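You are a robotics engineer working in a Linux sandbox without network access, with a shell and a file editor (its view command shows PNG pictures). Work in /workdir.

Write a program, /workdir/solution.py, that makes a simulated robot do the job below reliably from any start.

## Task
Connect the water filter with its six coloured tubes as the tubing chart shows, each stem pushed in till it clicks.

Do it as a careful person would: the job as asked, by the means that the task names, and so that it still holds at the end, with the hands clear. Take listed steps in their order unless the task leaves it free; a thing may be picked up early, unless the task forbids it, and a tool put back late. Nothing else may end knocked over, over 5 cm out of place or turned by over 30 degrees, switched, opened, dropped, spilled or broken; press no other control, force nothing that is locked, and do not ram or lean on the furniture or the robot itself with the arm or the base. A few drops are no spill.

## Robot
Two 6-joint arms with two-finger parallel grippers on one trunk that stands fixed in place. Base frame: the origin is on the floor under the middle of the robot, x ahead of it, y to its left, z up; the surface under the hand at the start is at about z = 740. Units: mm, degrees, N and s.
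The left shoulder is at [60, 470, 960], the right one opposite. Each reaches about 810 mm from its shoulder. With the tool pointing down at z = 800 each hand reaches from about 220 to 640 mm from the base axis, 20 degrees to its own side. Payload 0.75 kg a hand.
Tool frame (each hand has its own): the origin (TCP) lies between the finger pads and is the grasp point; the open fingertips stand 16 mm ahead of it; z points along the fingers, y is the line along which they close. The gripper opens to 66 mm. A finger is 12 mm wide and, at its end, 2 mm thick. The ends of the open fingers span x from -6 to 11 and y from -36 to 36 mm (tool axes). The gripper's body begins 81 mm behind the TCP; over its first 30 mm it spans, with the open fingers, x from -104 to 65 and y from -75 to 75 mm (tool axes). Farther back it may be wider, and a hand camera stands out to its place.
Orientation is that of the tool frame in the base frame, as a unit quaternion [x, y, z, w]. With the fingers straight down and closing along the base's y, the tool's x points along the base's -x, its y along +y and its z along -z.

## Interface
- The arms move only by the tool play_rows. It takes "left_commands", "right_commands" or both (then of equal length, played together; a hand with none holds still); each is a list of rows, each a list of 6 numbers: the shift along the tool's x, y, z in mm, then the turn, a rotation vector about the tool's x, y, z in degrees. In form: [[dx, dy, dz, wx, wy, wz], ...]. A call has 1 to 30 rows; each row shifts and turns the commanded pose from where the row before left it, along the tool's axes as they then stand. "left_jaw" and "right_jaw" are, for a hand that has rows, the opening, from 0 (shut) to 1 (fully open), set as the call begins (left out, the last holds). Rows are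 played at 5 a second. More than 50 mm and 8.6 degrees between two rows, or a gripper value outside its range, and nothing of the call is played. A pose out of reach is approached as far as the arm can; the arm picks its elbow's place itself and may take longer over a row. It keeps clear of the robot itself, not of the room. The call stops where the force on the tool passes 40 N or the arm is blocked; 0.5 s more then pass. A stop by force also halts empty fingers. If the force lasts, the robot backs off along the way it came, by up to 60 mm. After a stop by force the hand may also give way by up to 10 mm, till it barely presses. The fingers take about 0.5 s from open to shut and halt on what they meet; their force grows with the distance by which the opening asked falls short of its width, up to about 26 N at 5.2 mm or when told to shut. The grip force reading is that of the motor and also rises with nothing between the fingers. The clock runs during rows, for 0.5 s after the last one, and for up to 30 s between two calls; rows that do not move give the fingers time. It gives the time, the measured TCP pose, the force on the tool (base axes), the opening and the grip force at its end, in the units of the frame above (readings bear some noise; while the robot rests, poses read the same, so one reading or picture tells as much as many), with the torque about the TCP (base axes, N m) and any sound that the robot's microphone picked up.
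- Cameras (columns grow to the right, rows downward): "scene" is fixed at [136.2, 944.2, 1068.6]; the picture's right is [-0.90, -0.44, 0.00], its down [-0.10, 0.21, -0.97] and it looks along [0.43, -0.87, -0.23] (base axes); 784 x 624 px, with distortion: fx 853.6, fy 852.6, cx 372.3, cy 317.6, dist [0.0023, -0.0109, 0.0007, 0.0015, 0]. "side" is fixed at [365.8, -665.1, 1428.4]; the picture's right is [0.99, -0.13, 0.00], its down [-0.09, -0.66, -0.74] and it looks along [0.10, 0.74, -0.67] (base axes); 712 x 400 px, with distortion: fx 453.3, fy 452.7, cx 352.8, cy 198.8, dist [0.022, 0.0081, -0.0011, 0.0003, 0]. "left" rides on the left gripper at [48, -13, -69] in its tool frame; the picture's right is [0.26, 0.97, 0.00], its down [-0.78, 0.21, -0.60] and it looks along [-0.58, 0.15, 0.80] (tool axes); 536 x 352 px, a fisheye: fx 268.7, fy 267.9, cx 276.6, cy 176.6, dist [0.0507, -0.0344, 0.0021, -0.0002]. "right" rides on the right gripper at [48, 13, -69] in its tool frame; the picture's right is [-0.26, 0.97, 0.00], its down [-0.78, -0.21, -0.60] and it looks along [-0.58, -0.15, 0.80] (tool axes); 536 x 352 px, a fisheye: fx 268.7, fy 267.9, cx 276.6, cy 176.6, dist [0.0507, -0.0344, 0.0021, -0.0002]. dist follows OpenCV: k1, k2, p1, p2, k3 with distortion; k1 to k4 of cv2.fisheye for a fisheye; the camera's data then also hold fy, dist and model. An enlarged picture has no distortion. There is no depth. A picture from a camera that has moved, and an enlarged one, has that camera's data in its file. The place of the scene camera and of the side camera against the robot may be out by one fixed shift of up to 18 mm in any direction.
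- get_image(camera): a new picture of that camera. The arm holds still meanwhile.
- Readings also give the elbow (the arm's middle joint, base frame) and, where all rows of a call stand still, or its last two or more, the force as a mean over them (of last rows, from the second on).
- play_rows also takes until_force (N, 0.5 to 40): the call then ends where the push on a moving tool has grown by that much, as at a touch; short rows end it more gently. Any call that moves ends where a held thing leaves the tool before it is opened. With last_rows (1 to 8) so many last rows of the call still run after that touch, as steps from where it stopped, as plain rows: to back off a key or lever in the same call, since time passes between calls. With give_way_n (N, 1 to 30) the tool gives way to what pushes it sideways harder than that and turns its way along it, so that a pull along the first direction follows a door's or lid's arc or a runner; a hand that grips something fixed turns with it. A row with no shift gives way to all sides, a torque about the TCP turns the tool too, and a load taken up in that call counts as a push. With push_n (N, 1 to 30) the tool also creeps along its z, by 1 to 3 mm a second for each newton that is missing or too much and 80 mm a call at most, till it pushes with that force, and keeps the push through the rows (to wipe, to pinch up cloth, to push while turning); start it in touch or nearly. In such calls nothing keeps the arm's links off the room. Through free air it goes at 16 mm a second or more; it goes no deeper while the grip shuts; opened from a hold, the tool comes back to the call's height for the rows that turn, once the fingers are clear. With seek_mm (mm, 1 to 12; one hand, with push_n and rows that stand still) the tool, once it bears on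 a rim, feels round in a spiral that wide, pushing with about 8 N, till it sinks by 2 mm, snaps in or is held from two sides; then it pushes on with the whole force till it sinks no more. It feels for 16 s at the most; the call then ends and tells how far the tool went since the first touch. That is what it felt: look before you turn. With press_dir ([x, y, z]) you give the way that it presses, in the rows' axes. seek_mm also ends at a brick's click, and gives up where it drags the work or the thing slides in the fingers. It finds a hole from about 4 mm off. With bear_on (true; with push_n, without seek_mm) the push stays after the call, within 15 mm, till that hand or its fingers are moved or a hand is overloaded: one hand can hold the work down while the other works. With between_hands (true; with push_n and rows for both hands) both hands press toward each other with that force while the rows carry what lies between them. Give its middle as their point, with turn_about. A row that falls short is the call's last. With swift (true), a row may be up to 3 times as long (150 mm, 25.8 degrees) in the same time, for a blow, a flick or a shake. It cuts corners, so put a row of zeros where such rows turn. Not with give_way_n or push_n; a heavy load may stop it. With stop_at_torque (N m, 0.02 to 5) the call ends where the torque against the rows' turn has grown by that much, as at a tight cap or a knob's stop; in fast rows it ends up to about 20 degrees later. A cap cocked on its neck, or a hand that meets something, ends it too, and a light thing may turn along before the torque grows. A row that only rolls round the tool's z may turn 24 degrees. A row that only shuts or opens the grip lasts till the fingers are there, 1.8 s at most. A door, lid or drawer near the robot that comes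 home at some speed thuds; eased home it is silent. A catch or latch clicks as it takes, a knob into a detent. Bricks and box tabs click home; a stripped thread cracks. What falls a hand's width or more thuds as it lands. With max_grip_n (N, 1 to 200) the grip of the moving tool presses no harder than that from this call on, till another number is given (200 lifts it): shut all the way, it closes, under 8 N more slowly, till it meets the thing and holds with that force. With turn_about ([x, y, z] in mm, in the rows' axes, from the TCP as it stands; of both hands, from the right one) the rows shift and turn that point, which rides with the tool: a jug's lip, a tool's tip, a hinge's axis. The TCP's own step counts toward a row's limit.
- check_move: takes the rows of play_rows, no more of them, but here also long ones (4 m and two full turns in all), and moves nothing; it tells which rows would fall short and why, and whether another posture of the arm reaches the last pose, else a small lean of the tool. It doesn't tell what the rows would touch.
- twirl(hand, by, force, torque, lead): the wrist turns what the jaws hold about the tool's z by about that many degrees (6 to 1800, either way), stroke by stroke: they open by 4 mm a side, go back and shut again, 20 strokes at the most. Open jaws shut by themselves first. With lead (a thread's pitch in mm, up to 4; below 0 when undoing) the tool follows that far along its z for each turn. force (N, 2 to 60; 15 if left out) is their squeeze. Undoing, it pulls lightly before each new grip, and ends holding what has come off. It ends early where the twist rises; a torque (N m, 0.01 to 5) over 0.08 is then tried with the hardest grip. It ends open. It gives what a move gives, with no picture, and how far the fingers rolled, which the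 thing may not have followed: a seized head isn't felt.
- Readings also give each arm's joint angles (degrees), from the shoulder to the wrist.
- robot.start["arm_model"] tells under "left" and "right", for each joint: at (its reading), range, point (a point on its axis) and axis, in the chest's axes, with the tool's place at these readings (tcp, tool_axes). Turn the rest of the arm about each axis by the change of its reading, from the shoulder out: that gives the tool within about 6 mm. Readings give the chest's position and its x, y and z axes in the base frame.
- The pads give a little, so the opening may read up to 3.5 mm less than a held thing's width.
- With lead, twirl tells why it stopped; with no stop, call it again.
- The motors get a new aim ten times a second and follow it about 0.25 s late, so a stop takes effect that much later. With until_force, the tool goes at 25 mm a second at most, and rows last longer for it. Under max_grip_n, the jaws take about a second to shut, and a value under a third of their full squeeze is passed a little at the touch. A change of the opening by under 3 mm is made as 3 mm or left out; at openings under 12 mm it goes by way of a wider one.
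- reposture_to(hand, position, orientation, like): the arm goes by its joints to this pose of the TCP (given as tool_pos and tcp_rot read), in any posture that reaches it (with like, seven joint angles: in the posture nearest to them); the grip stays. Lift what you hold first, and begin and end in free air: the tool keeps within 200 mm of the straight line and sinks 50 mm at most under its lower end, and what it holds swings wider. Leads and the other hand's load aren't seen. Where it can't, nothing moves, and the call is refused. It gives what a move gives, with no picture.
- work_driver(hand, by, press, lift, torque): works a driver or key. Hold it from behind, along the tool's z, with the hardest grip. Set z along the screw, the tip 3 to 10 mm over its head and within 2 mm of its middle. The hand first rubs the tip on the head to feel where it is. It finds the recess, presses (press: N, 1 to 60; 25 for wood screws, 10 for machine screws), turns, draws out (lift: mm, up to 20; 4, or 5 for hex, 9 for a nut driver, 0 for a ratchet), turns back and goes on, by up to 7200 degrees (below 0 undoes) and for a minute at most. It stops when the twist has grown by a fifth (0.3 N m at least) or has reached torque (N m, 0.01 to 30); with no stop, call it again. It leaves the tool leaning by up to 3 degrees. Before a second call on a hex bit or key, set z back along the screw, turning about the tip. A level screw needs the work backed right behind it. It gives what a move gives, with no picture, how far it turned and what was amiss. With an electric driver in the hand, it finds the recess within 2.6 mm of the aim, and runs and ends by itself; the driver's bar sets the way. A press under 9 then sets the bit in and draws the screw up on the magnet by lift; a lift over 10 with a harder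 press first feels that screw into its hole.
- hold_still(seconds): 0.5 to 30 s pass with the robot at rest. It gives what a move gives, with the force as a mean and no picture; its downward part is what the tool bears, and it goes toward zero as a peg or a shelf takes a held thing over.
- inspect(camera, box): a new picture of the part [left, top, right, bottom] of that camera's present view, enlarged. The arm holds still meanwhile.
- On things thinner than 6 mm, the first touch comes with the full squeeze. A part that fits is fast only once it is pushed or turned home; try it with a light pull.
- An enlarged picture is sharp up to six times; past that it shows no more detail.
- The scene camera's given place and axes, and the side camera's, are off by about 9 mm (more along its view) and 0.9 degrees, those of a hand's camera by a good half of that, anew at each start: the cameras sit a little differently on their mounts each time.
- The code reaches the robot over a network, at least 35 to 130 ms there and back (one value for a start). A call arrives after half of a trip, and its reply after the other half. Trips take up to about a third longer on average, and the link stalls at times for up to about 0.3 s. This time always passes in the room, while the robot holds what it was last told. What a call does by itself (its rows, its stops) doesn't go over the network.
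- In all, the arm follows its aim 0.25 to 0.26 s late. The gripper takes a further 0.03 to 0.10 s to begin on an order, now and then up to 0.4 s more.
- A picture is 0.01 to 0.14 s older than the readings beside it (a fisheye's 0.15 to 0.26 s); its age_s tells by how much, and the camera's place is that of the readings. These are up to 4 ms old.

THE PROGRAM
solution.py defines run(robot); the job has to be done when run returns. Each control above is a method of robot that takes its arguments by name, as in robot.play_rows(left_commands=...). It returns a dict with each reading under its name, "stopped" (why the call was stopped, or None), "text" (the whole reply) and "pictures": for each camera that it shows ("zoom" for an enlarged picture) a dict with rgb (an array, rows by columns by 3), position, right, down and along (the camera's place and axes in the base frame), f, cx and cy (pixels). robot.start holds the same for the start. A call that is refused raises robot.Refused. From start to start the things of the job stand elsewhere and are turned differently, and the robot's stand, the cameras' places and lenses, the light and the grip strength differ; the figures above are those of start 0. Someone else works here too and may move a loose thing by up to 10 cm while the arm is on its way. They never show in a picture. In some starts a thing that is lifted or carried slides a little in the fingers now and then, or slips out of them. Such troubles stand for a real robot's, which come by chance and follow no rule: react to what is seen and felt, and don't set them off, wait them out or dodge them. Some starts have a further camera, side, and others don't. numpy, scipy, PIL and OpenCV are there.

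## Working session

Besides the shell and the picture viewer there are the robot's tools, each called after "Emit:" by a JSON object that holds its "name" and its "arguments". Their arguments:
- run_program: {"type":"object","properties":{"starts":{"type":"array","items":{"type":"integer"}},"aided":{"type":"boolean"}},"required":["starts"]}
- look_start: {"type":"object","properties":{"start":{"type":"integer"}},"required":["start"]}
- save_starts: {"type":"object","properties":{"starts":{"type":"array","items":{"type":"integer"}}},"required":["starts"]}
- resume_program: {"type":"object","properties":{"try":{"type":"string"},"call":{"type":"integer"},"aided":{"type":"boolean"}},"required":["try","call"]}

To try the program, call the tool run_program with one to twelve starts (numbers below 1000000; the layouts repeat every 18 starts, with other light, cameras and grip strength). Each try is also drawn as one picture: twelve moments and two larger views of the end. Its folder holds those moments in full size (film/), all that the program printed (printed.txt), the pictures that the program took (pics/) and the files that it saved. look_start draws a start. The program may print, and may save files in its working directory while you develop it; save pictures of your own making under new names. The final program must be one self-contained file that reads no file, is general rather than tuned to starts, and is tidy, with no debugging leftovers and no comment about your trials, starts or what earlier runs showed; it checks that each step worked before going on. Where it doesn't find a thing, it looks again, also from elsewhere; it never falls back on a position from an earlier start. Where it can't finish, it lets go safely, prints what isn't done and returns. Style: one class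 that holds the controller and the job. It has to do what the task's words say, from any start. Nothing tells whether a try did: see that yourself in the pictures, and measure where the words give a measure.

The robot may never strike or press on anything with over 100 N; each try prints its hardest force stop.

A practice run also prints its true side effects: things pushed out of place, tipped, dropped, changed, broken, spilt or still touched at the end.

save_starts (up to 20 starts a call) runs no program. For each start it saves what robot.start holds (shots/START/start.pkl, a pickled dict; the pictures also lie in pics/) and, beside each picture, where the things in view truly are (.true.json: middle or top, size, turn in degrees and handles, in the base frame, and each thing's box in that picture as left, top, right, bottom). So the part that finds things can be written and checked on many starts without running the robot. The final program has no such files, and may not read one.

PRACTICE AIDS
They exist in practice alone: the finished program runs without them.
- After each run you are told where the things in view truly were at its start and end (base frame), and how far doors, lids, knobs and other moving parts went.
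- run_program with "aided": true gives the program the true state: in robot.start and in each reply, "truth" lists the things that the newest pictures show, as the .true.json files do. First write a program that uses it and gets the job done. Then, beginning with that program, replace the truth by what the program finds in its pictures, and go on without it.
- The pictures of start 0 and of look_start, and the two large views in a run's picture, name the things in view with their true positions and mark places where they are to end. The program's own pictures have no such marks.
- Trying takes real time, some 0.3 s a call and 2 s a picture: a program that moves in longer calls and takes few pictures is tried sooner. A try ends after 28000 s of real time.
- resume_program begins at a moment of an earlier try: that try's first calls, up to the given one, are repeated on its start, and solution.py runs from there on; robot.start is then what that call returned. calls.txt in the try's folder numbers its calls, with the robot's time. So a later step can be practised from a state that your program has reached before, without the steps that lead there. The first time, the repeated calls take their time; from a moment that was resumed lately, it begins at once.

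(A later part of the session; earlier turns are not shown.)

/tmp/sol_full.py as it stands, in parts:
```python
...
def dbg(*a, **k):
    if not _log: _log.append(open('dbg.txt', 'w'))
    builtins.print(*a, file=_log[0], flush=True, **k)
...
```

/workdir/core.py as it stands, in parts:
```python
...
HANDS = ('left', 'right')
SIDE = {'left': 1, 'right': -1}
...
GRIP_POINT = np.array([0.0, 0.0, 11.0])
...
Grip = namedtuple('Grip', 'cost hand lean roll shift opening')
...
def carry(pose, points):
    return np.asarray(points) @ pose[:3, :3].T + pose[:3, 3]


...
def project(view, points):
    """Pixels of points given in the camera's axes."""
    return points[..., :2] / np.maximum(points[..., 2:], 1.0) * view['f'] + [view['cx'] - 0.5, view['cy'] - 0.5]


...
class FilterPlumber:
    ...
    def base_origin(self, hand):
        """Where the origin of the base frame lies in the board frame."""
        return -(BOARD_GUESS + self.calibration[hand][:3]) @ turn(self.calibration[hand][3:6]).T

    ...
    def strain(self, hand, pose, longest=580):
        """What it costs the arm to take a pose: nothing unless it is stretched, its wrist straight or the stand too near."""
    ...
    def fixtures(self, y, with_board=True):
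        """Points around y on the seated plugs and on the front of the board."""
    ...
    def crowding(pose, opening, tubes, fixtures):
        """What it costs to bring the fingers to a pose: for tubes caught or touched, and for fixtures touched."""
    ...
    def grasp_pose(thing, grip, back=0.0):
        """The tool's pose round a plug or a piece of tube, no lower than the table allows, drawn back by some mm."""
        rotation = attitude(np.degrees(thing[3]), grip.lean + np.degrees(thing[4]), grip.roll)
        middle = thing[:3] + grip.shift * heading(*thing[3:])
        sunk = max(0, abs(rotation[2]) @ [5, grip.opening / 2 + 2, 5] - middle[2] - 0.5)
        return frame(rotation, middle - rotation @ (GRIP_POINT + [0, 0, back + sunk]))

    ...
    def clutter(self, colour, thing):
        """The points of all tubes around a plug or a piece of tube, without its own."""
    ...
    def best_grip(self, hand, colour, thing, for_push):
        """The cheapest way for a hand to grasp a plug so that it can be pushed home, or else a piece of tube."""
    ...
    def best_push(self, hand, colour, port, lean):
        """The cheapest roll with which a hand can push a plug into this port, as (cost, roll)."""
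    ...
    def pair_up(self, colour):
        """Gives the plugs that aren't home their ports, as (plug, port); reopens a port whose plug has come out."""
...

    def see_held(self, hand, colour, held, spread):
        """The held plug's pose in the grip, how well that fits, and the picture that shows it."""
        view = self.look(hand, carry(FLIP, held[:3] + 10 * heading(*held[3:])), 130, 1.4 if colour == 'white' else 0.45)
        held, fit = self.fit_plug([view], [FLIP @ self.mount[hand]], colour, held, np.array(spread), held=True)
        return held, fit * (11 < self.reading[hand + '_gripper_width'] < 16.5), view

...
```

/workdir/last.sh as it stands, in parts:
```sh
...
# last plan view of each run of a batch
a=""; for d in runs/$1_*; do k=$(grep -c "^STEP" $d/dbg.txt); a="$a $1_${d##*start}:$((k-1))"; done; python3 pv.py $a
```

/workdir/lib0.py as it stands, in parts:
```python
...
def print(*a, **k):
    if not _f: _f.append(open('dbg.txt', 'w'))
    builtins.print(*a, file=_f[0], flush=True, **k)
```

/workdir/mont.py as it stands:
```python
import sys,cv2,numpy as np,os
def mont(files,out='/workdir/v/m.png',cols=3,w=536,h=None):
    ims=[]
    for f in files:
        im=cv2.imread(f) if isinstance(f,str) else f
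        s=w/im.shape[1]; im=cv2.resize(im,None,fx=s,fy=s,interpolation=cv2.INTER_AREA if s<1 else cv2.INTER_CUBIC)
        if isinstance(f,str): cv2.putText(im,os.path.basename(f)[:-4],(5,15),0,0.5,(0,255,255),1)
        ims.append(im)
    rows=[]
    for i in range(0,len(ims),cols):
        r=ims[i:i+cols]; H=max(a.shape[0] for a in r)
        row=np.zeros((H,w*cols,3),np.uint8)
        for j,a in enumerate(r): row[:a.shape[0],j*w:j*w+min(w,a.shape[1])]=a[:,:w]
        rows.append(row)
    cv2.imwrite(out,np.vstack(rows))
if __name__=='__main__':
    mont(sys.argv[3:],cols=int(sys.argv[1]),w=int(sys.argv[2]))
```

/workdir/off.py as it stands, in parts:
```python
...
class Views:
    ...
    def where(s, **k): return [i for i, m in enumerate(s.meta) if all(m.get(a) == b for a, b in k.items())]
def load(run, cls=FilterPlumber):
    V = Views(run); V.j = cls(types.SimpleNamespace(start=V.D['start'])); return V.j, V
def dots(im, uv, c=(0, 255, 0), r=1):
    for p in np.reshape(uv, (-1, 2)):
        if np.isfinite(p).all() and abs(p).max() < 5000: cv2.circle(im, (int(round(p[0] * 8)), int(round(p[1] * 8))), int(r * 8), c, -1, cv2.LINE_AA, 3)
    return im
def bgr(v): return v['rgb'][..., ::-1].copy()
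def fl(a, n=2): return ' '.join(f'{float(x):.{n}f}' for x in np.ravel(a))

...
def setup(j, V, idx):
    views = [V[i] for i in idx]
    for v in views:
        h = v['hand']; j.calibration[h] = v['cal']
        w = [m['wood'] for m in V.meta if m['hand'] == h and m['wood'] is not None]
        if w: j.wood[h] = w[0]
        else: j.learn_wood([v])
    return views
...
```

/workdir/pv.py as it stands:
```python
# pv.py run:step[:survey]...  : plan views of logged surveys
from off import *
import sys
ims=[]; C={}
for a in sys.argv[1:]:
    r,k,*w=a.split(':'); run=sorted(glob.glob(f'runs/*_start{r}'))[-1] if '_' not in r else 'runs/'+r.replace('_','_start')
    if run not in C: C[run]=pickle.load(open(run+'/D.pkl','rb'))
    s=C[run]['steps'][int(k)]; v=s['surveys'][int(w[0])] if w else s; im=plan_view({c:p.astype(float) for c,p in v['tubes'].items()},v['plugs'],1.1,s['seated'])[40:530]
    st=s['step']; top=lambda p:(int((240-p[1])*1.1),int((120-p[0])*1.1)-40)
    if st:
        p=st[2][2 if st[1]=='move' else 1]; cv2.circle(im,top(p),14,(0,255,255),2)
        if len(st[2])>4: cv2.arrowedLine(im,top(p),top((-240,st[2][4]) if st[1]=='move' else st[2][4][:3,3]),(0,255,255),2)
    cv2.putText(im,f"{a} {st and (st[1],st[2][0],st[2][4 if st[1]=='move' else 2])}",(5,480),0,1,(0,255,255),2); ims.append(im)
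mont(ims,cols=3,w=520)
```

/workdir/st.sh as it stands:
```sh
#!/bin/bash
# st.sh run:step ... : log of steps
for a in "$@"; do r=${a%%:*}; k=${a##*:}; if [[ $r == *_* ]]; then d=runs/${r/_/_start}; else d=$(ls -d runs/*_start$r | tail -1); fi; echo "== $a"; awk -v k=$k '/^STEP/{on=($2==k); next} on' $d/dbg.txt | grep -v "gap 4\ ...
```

View /workdir/v/m.png

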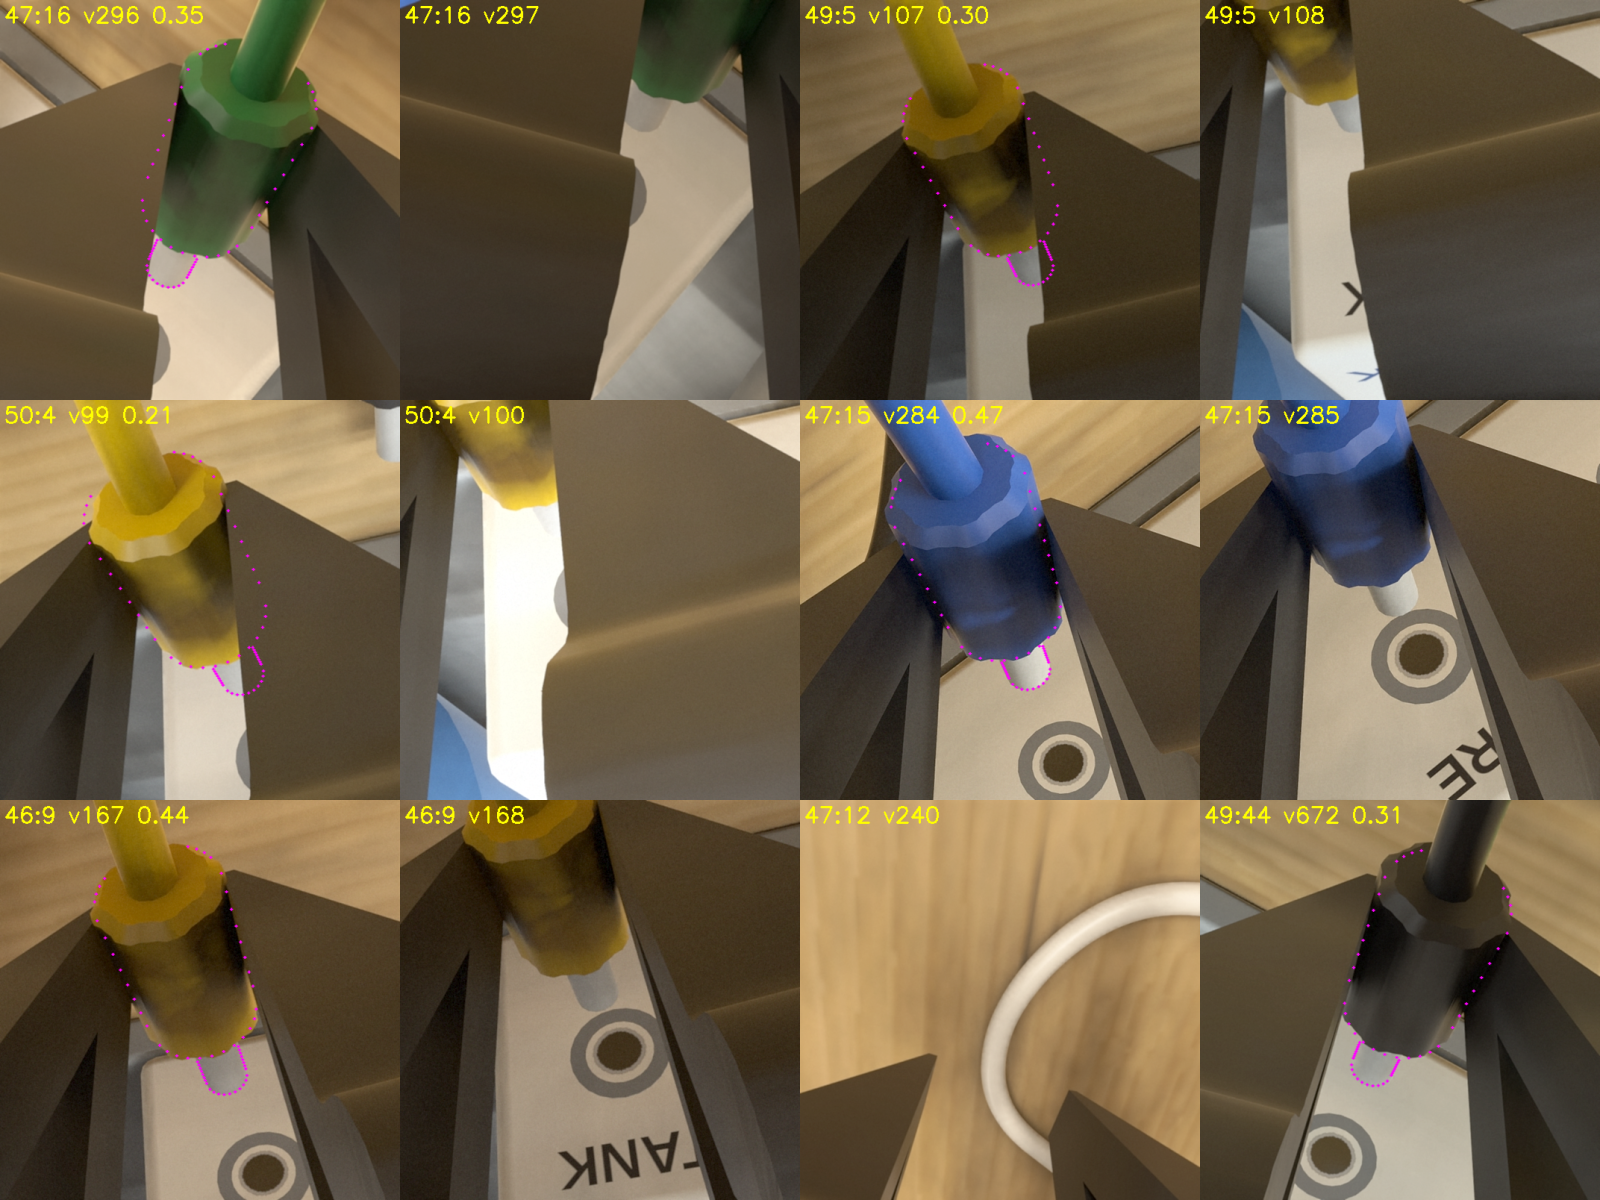

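```bash
cd /workdir; cat > t37.py <<'E'
from off import *
import re
R=[]
for run in sorted(glob.glob('runs/02[5-9]_*')+glob.glob('runs/03[04]_*')):
    try: t=open(run+'/dbg.txt').read()
    except Exception: continue
    for m in re.finditer(r'^fingers (\w+) (\S+) (\S+) (\S+) (\S+)',t,re.M): R.append((run[-2:],m[1],float(m[3]),-SIDE[m[1]]*float(m[4]),float(m[5])))
R=sorted(set(R),key=lambda r:r[3]); A=np.array([r[2:] for r in R]); print(len(R),A.mean(0),A.std(0)); print([(r[0],r[1][0],r[3]) for r in R[-14:]]); print([(r[0],r[1][0],r[3]) for r in R[:4]])
ims=[]
for run,h in (('034_start47','left'),('034_start49','right'),('034_start50','right'),('034_start49','left'),('034_start46','right'),('034_start45','left'),('034_start52','left'),('034_start53','right')):
    j,V=load('runs/'+run); i=[i for i in V.where(tag='see_held',hand=h) if V.meta[i].get('hole',0) is not 0][0]; v=setup(j,V,[i])[0]; im=(255*(bgr(v)/255.)**.6).astype(np.uint8)
    M=np.linalg.inv(j.mount[h]); l=np.arange(0,75,5.)
    for s in (1,-1):
        dots(im,project(v,carry(M,np.c_[5+.2*l,s*(v['opening']/2+.1*l),16-l])),(0,255,0),2.5)
        dots(im,project(v,carry(M,np.c_[-5-.35*l,s*(v['opening']/2+.1*l),16-l])),(0,0,255),2.5)
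    cv2.putText(im,f"{run[-2:]} {h[0]} {fl(j.mount[h][:3,3],1)}",(5,30),0,1,(0,255,255),2); ims.append(im)
mont(ims,cols=4,w=400)
E
python3 t37.py 2>/dev/null
```

```text
106 [-3.36 -0.42  0.26] [4.57 3.46 5.35]
[('11', 'r', 3.4), ('24', 'l', 3.5), ('33', 'l', 4.0), ('35', 'l', 4.2), ('11', 'l', 4.2), ('27', 'r', 4.3), ('48', 'l', 4.5), ('30', 'l', 4.5), ('53', 'l', 4.9), ('t6', 'r', 5.5), ('12', 'l', 6.1), ('47', 'l', 6.5), ('50', 'r', 8.0), ('49', 'r', 8.6)]
[('41', 'l', -8.1), ('10', 'l', -7.7), ('t5', 'l', -7.0), ('12', 'r', -6.3)]
```

View /workdir/v/m.png

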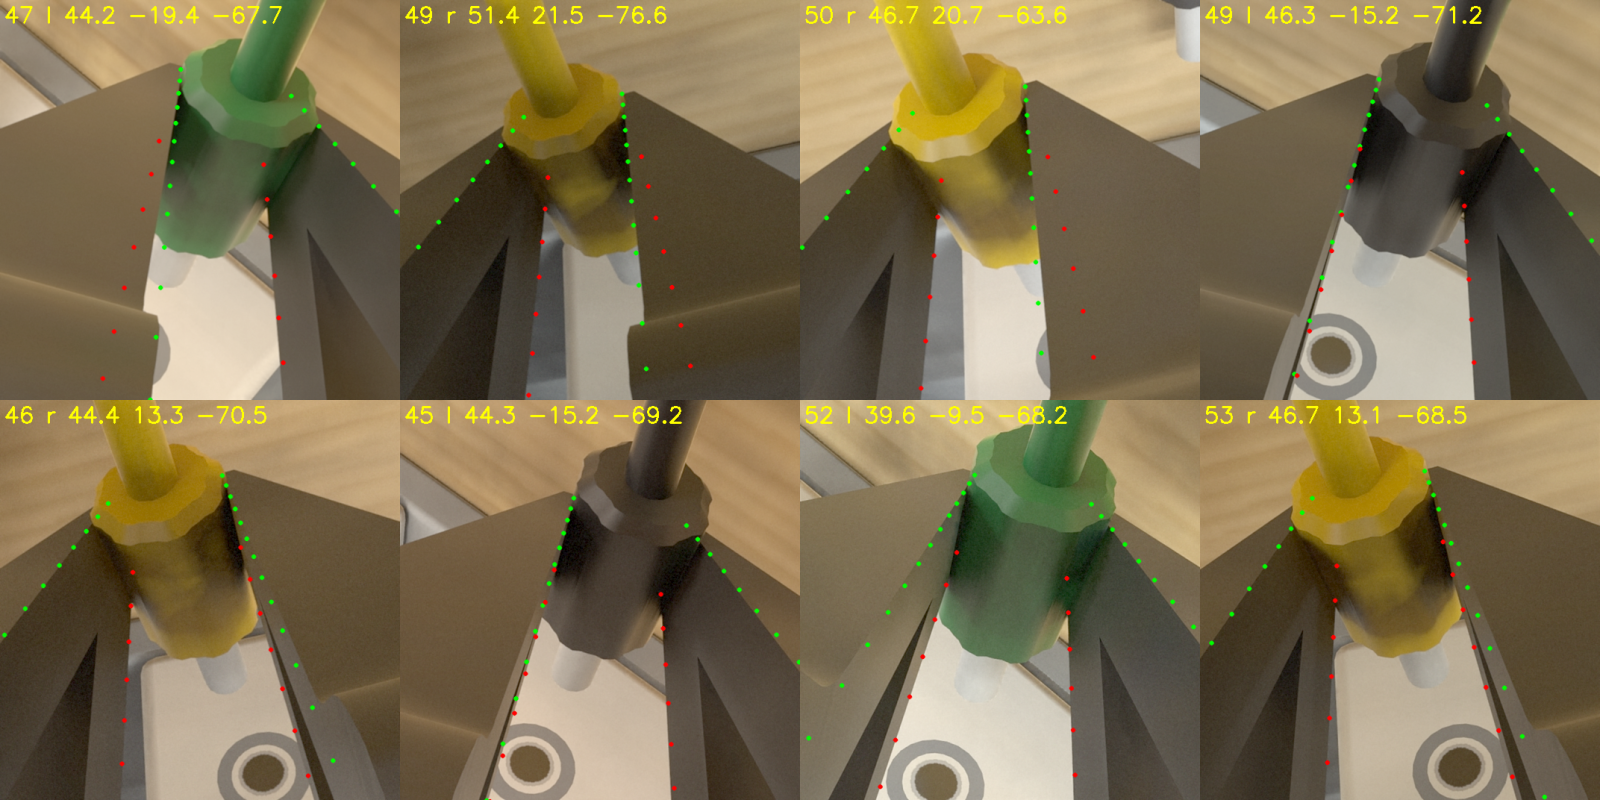

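```bash
cd /workdir; python3 pv.py 59:12 59:13 59:14 59:15 59:16 59:17 59:18 59:19 59:20; ./st.sh 59:14 59:15 | cut -c1-120
```

```text
== 59:14
SHIFT black port 7 cost 0 at -148 -443 3 24 0 grip 2 right 13 0 0 26 -> -279 -459 16
  grip 5.4 call 860
  pinch 0.2 -0.5 0.0
== 59:15
CONNECT black port 8 cost 0 at -163 -505 10 -43 1 grip 1 right 18 0 -2 26
  v241 take black -162.8 -506.1 6.8 -43.1 5.2 fit 0.66
  v242 take black -163.1 -505.6 7.7 -43.0 5.0 fit 0.61
  grip 13.6 call 895
  v243 held black 2.3 -0.3 -11.2 0.0 -18.6 fit 0.52 tip -28.8 -0.2 20.1 w 13.6
  v244 held black 2.3 -0.3 -11.0 0.0 -18.4 fit 0.50 tip -28.9 -0.2 19.9 w 13.6
    hole 0.0 -0.2 -0.1
    hole 0.0 -0.5 0.1
     gap -1 tip 1.0 -0.1 0.3 F -13 -8 3
     gap -5 tip 3.7 0.6 -0.5 F -14 -8 2
     gap -8 tip 6.5 0.7 -0.8 F -16 -10 3
      push 7 tip 12.8 0.7 -1.1 grip 6.4 0.0 -0.1 F -24 -11 4 
      push 9 tip 15.5 0.5 -1.0 grip 9.0 -0.1 0.0 F -26 -11 2 
      push 12 tip 17.8 0.5 -1.4 grip 11.3 -0.1 -0.4 F -30 -11 1 CLICK
RESULT black 8 True call 922
```

View /workdir/v/m.png

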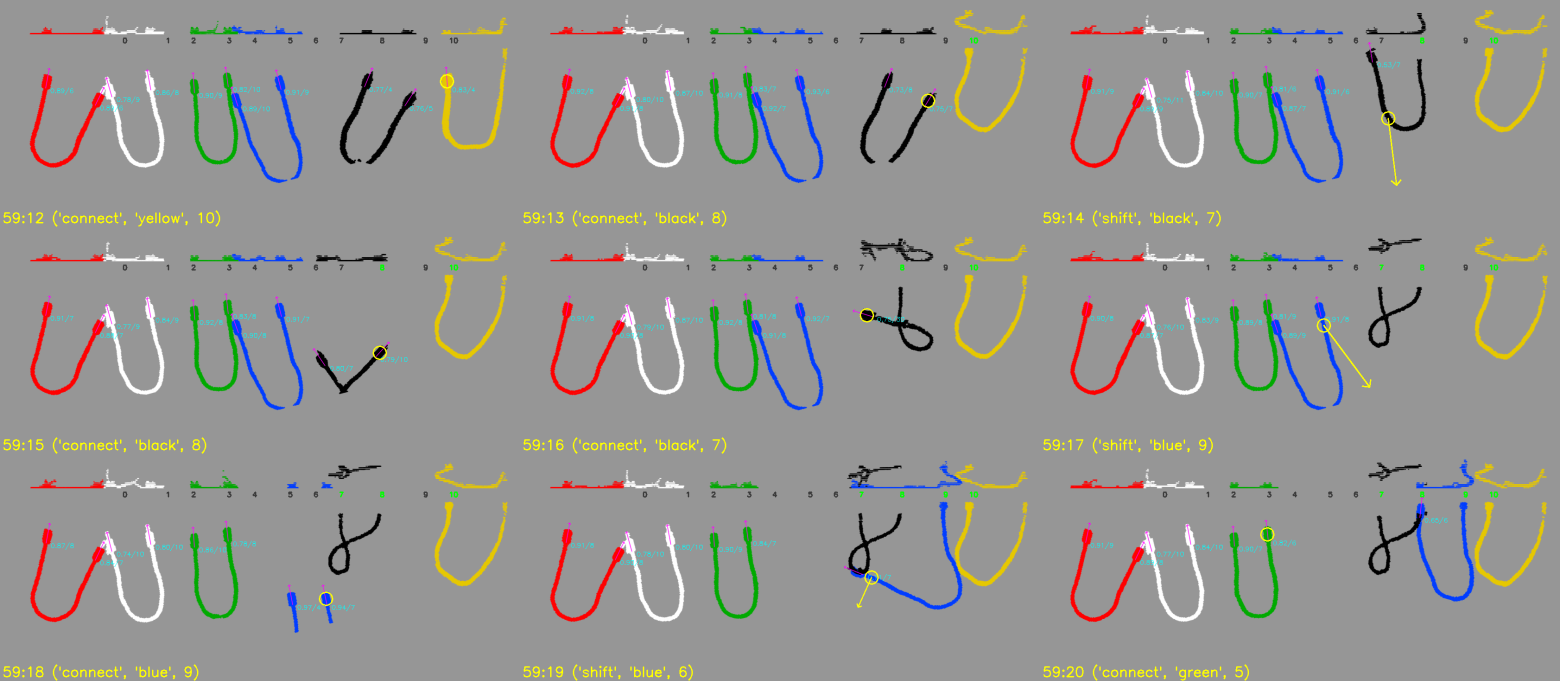

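```bash
cd /workdir; python3 pv.py 43:13 43:16 43:18 43:20 43:21 43:26 48:6 48:7 48:8 48:13 48:21 48:24
```

```text
(no output)
```

View /workdir/v/m.png

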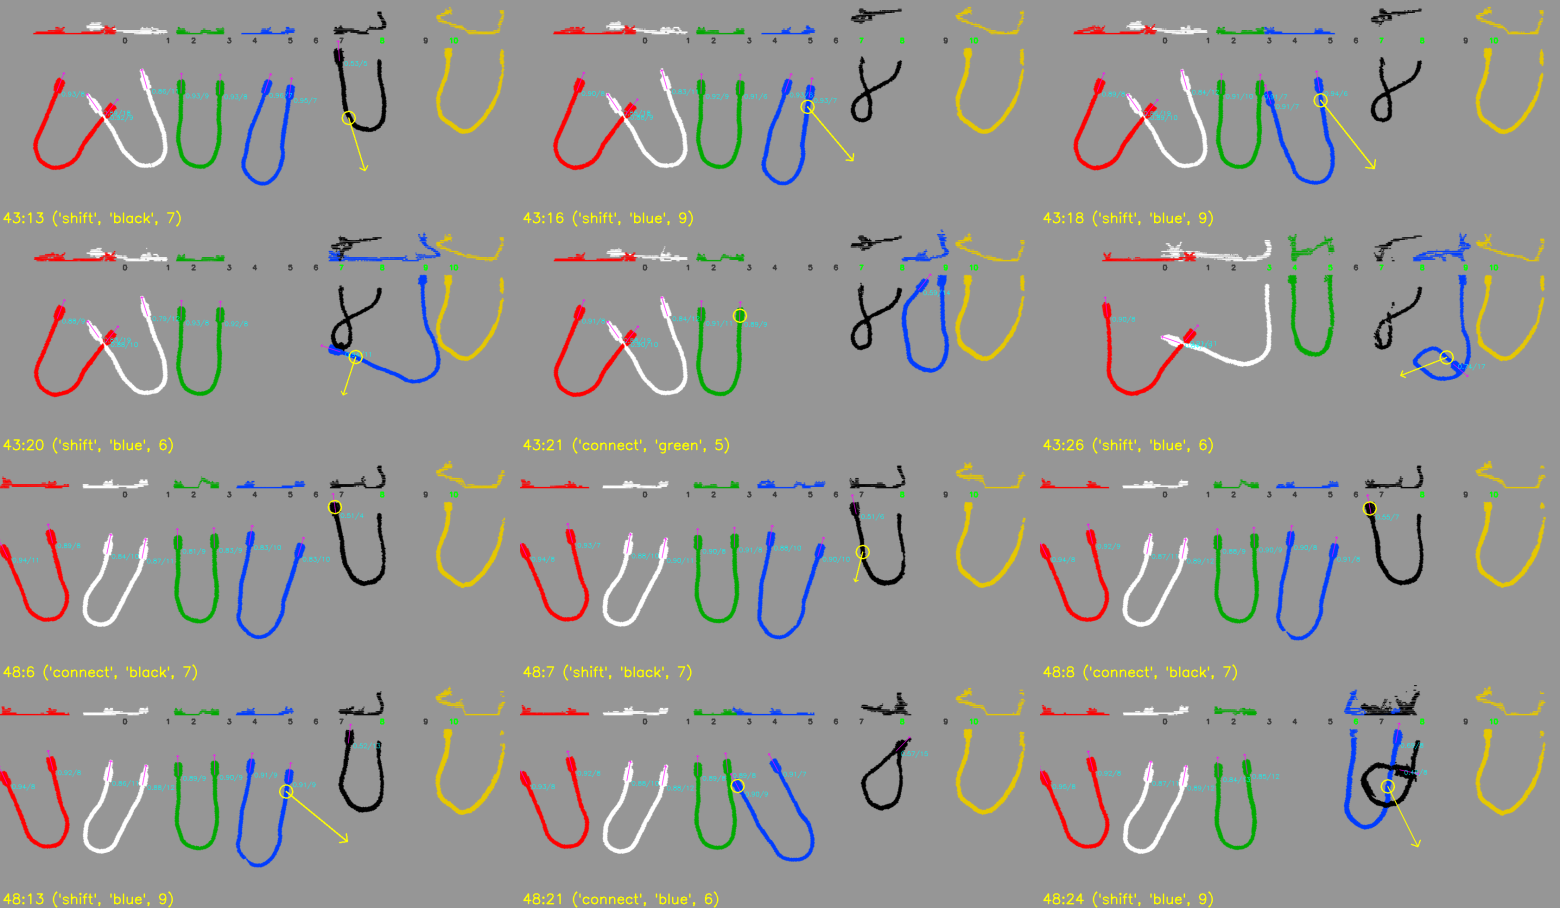

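```bash
cd /workdir; python3 pv.py 45:12 45:13 46:16 46:17 47:13 47:14 53:13 53:14 54:12 54:15 51:12 51:14
```

```text
(no output)
```

View /workdir/v/m.png

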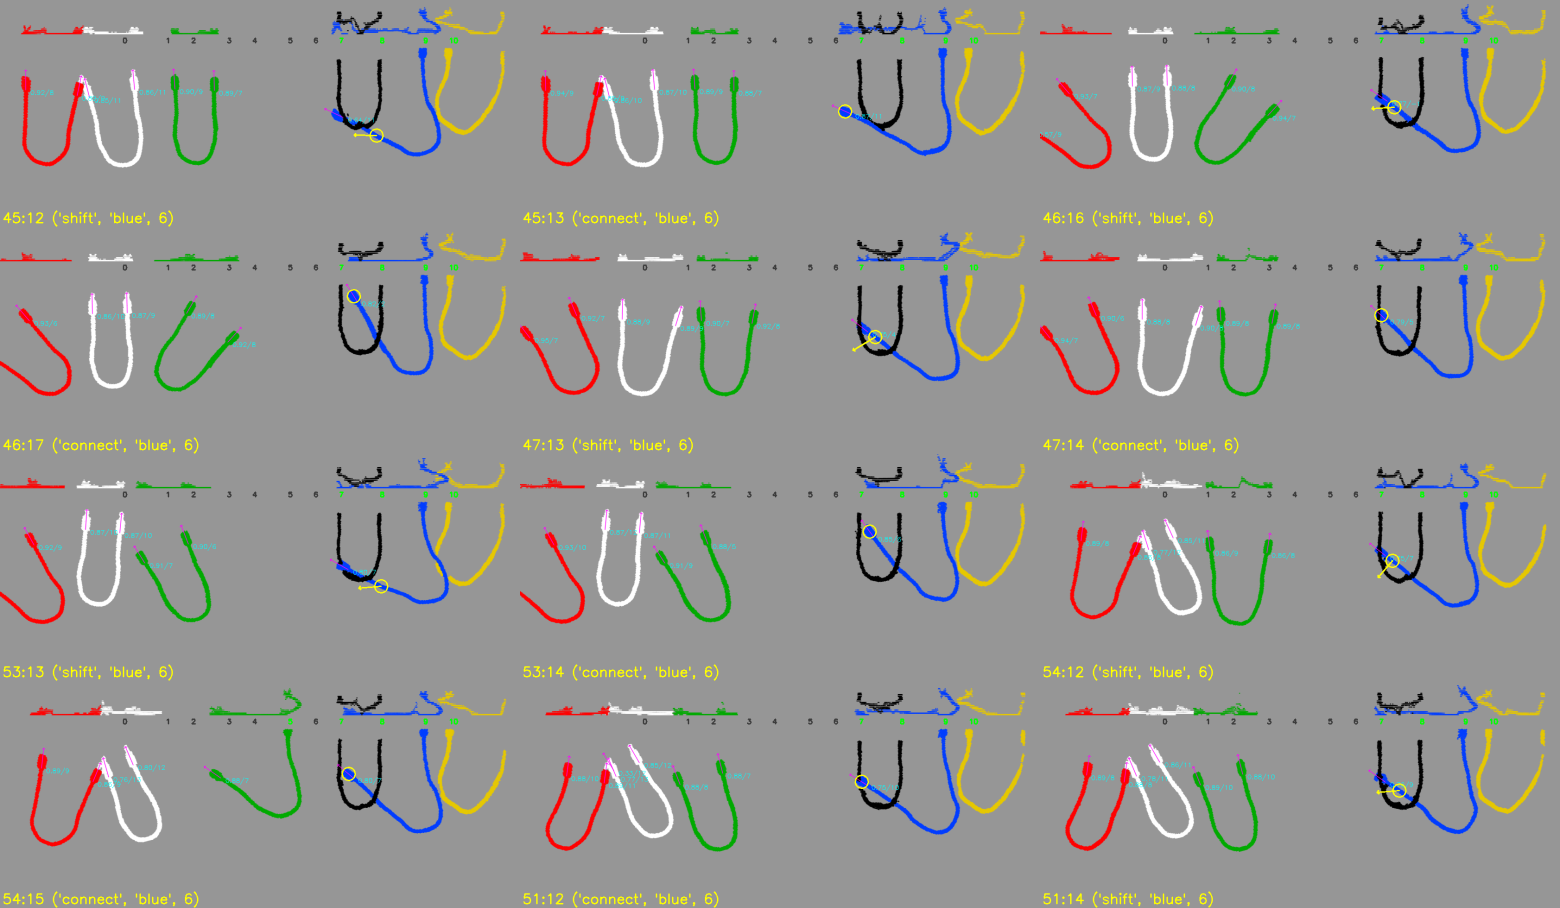

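```bash
cd /workdir; ./st.sh 48:6 48:8 48:9 48:17 | cut -c1-110 | head -50; cat > t38.py <<'E'
from off import *
import sys
for run,k in (('034_start43',13),('034_start59',14),('034_start48',6),('034_start47',8),('034_start51',7),('034_start52',5)):
    j,V=load('runs/'+run); s=V.D['steps'][k]; j.seated=set(s['seated']); views=setup(j,V,s['views']); j.tubes={c:p.astype(float) for c,p in s['tubes'].items()}; j.plugs=s['plugs']
    for plug,port in j.pair_up('black'):
        print(run,fl(plug[:3],0),fl(np.degrees(plug[3:]),0),port,fl(j.base_origin('left'),0))
        for h in HANDS:
            g=j.best_grip(h,'black',plug,True); print('   ',g,j.best_push(h,'black',port,17))
            out=[]
            for lean in (13,18,23,28,33,38):
                for roll in range(0,51,5):
                    p=j.grasp_pose(plug,Grip(0,h,lean,-SIDE[h]*roll,-2.5,20)); 
                    if j.strain(h,p)<np.inf: out.append(f"l{lean}:r{roll} s{j.strain(h,p):.0f} c{j.crowding(p,20,j.clutter('black',plug),j.fixtures(plug[1])):.0f} sh{(carry(np.linalg.inv(p), plug[:3]) - GRIP_POINT)[2]:.1f}"); break
            print('      ',' | '.join(out))
E
python3 t38.py
```

```text
== 48:6
CONNECT black port 7 cost 0 at -20 -417 4 8 -7 grip 22 left 23 -10 0 20
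  v113 take black -22.0 -416.8 6.7 11.5 -20.1 fit 0.39
  v114 take black -23.7 -416.8 8.5 10.8 -19.8 fit 0.32
   UNREACHABLE <genexpr> left -26 -412 37
RESULT black 7 False call 399
== 48:8
CONNECT black port 7 cost 0 at -23 -407 7 10 -10 grip 9 left 23 -10 0 26
  v130 take black -23.4 -406.8 7.5 12.2 -22.4 fit 0.40
  v131 take black -24.6 -407.0 8.2 12.4 -21.6 fit 0.33
   UNREACHABLE <genexpr> left -26 -404 25
RESULT black 7 False call 459
== 48:9
CONNECT black port 7 cost 0 at -25 -406 9 7 -10 grip 7 left 18 -20 -2 20
  v139 take black -24.2 -407.3 7.1 8.3 -17.3 fit 0.33
  v140 take black -24.6 -407.0 8.1 7.5 -20.4 fit 0.29
  grip 12.2 call 485
   STOP 486 stopped in row 4 (left hand): the held thing left the tool; the commanded pose is now the measured
RESULT black 7 False call 491
== 48:17
CONNECT black port 7 cost 0 at -25 -444 10 -5 -11 grip 11 left 23 -20 -2 26
  v212 take black -25.4 -445.1 9.0 -10.5 -10.8 fit 0.31
  v213 take black -25.7 -444.5 10.2 -11.4 -12.6 fit 0.29
  grip 14.5 call 747
  v214 held black 2.2 0.3 -13.0 -2.0 -13.4 fit 0.29 tip -29.4 -0.6 19.5 w 14.5
  v215 held black 2.0 -0.1 -12.1 -0.4 -19.5 fit 0.25 tip -28.4 -0.2 21.4 w 14.5
    hole 0.0 1.0 0.2
    hole 0.0 0.3 0.6
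     gap -1 tip -0.6 -0.7 -0.5 F -16 12 2
     gap -5 tip 2.2 -0.3 -2.0 F -18 14 3
     gap -8 tip 3.0 -0.8 -2.3 F -23 18 6
  v217 held black 1.4 0.2 -11.5 -3.4 -15.6 fit 0.20 tip -28.3 -1.4 19.0 w 14.5
    hole 0.0 0.6 0.3
  v218 held black 3.3 0.3 -13.3 -3.5 -18.9 fit 0.24 tip -29.7 -1.3 22.4 w 14.5
    hole None
  v220 held black 3.4 0.4 -12.7 -3.5 -21.4 fit 0.25 tip -29.4 -1.2 22.9 w 14.5
    hole 0.0 0.5 -0.1
     gap -1 tip 0.2 -0.9 -0.2 F -14 11 3
     gap -5 tip 1.3 -1.8 -1.1 F -16 12 2
  v221 held black 2.8 0.2 -12.5 -3.2 -19.9 fit 0.27 tip -29.0 -1.2 22.0 w 14.5
    hole 0.0 0.5 -0.4
     gap -1 tip 0.3 -0.9 0.1 F -16 13 2
     gap -5 tip 1.7 -1.9 -1.4 F -16 13 3
  v222 held black 2.2 0.5 -12.8 -3.6 -12.4 fit 0.23 tip -29.5 -1.2 18.8 w 14.5
    hole 0.0 -0.0 -0.3
  v223 held black 3.1 0.8 -13.7 -3.9 -11.9 fit 0.22 tip -30.4 -1.0 19.5 w 14.5
    hole None
  v225 held black 3.1 1.4 -14.1 -5.1 -11.6 fit 0.24 tip -30.5 -1.0 19.7 w 14.5
    hole None
RESULT black 7 False call 810
034_start43 -24 -425 5 4 -7 7 -586 -419 -739
    Grip(cost=np.float64(83.44490917305976), hand='left', lean=23, roll=-30, shift=-2.5, opening=26) (np.float64(12.474135802736548), -45)
       l13:r45 s6 c100 sh6.9 | l18:r35 s6 c100 sh6.4 | l23:r30 s6 c100 sh6.3 | l28:r25 s6 c0 sh6.1 | l33:r20 s7 c0 sh5.8 | l38:r20 s6 c0 sh6.1
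    Grip(cost=np.float64(146.09457423860601), hand='right', lean=23, roll=30, shift=3, opening=20) (np.float64(11.186955333567107), 45)
       l13:r50 s6 c104 sh7.2 | l18:r35 s6 c100 sh6.4 | l23:r30 s6 c100 sh6.3 | l28:r20 s7 c0 sh5.4 | l33:r15 s6 c0 sh4.9 | l38:r10 s6 c0 sh4.4
034_start59 -27 -410 7 9 -10 7 -582 -421 -740
    Grip(cost=np.float64(37.423202016257285), hand='left', lean=23, roll=-30, shift=0, opening=26) (np.float64(11.781939229904363), -45)
       l13:r35 s6 c100 sh3.4 | l18:r30 s6 c100 sh3.3 | l23:r25 s6 c0 sh3.1 | l28:r20 s7 c0 sh2.9 | l33:r20 s5 c0 sh3.3 | l38:r15 s6 c0 sh2.9
    Grip(cost=np.float64(136.14623945313218), hand='right', lean=23, roll=40, shift=3, opening=20) (np.float64(10.298668240781819), 40)
       l18:r50 s6 c100 sh5.1 | l23:r35 s6 c100 sh4.4 | l28:r25 s7 c100 sh3.6 | l33:r20 s6 c0 sh3.3 | l38:r15 s6 c0 sh2.9
034_start48 -20 -417 4 8 -7 7 -567 -469 -738
    Grip(cost=np.float64(22.366017530700194), hand='left', lean=23, roll=-10, shift=0, opening=20) (np.float64(6.503459096820443), -35)
       l13:r20 s5 c100 sh4.5 | l18:r15 s6 c0 sh4.2 | l23:r10 s6 c0 sh3.9 | l28:r5 s7 c0 sh3.4 | l33:r5 s5 c0 sh3.8 | l38:r0 s6 c0 sh3.1
    Grip(cost=inf, hand='right', lean=0, roll=0, shift=0, opening=0) (np.float64(13.555534199389495), 45)
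       l23:r45 s6 c104 sh8.5 | l28:r35 s7 c100 sh8.0 | l33:r30 s6 c100 sh7.8 | l38:r25 s6 c0 sh7.5
034_start47 -22 -427 3 6 -8 7 -573 -369 -740
    Grip(cost=np.float64(229.82378719295156), hand='left', lean=23, roll=-40, shift=-5, opening=20) (np.float64(inf), -45)
       l18:r50 s6 c100 sh9.6 | l23:r45 s8 c100 sh9.7 | l28:r40 s9 c100 sh9.7 | l33:r35 s8 c3 sh9.6 | l38:r35 s10 c3 sh10.0
    Grip(cost=np.float64(72.34704695272795), hand='right', lean=23, roll=20, shift=3, opening=20) (np.float64(5.7979013409491715), 35)
       l13:r25 s6 c122 sh6.5 | l18:r15 s6 c137 sh5.4 | l23:r10 s5 c44 sh5.1 | l28:r0 s6 c11 sh3.6 | l33:r0 s4 c24 sh4.0 | l38:r0 s3 c27 sh4.4
034_start51 -26 -422 7 12 -5 7 -561 -270 -737
    Grip(cost=inf, hand='left', lean=0, roll=0, shift=0, opening=0) (np.float64(inf), -45)
       
    Grip(cost=np.float64(0.9161862710939399), hand='right', lean=18, roll=0, shift=-2.5, opening=26) (np.float64(1.4071776533293758), 5)
       l13:r0 s2 c0 sh0.6 | l18:r0 s0 c0 sh0.8 | l23:r0 s0 c0 sh1.0 | l28:r0 s0 c0 sh1.2 | l33:r0 s1 c0 sh1.4 | l38:r0 s5 c0 sh1.5
034_start52 -25 -419 7 15 -9 7 -573 -372 -745
    Grip(cost=np.float64(74.55323861869392), hand='left', lean=23, roll=-40, shift=0, opening=26) (np.float64(inf), -45)
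       l13:r45 s6 c100 sh5.2 | l18:r40 s6 c100 sh5.3 | l23:r40 s7 c100 sh5.7 | l28:r35 s6 c0 sh5.7 | l33:r35 s6 c0 sh6.1 | l38:r35 s6 c0 sh6.4
    Grip(cost=np.float64(11.460048806403755), hand='right', lean=23, roll=10, shift=0, opening=20) (np.float64(5.680697271615162), 35)
       l13:r40 s6 c100 sh4.8 | l18:r20 s6 c100 sh2.7 | l23:r10 s6 c0 sh1.5 | l28:r0 s6 c0 sh1.2 | l33:r0 s4 c0 sh1.4 | l38:r0 s2 c0 sh1.5
```

```bash
cd /workdir; python3 tv.py 4 400 48:6:s,0 48:6:0,1 48:9:1 47:8:0,1 52:5:0,1 2>&1 | tail -3; python3 tv.py 4 400 48:6:s 48:6:0,1 48:9:1 47:8:0,1 52:5:0,1; cat > t39.py <<'E'
from off import *
import sys
# truth of plugs vs fits at takes: run:step
for a in sys.argv[1:]:
    r,k=a.split(':'); run=sorted(glob.glob(f'runs/*_start{r}'))[-1]; j,V=load(run); S=V.D['steps']; k=int(k); c=S[k]['step'][2][0]; p=S[k]['step'][2][1]
    print(a,'survey',fl(p[:3],1),fl(np.degrees(p[3:]),0))
    for i in range(S[k]['views'][-1]+1,S[k]['views'][-1]+3):
        m=V.meta[i]; 
        for f in m.get('fits',[]): print('   fit',fl(f['plug'][:3],1),fl(np.degrees(f['plug'][3:]),0),round(f['fit'],2))
    for t in m['truth']:
        if t['name']==c+' stem plug': print('   true',{k:v for k,v in t.items() if k in('centre','tilt','turn','yaw','size')})
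E
python3 t39.py 48:6 48:9 47:8 52:5
```

```text
    elif which: idx=[idx[int(x)] for x in which[0].split(',') if -len(idx)<=int(x)<len(idx)]
                                                                            ~~~^^^
ValueError: invalid literal for int() with base 10: 's'
48:6 survey -20.3 -417.0 4.5 8 -7
   fit -22.0 -416.8 6.7 11 -20 0.39
   fit -23.7 -416.8 8.5 11 -20 0.32
   true {'centre': [553.0, 55.0, 748.0], 'size': [15.0, 15.0, 40.0], 'yaw': -78.0, 'tilt': 88}
   true {'centre': [567.0, -35.0, 785.0], 'size': [15.0, 15.0, 40.0], 'yaw': -89.0, 'tilt': 91}
48:9 survey -25.0 -406.1 8.5 7 -10
   fit -24.2 -407.3 7.1 8 -17 0.33
   fit -24.6 -407.0 8.1 8 -20 0.29
   true {'centre': [552.0, 65.0, 748.0], 'size': [15.0, 15.0, 40.0], 'yaw': -77.0, 'tilt': 89}
   true {'centre': [567.0, -35.0, 785.0], 'size': [15.0, 15.0, 40.0], 'yaw': -89.0, 'tilt': 91}
47:8 survey -25.3 -427.1 7.8 8 -7
   fit -24.6 -427.0 6.9 7 -9 0.5
   fit -25.1 -427.2 8.3 7 -11 0.4
   true {'centre': [553.0, -56.0, 748.0], 'size': [15.0, 15.0, 40.0], 'yaw': -85.0, 'tilt': 90}
   true {'centre': [567.0, -135.0, 785.0], 'size': [15.0, 15.0, 40.0], 'yaw': -91.0, 'tilt': 91}
52:5 survey -24.6 -419.1 6.6 15 -9
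   fit -23.6 -417.7 4.8 12 -0 0.45
   fit -24.8 -418.7 6.7 11 -1 0.35
   true {'centre': [552.0, -48.0, 748.0], 'size': [15.0, 15.0, 40.0], 'yaw': -79.0, 'tilt': 90}
   true {'centre': [567.0, -135.0, 785.0], 'size': [15.0, 15.0, 40.0], 'yaw': -90.0, 'tilt': 90}
```

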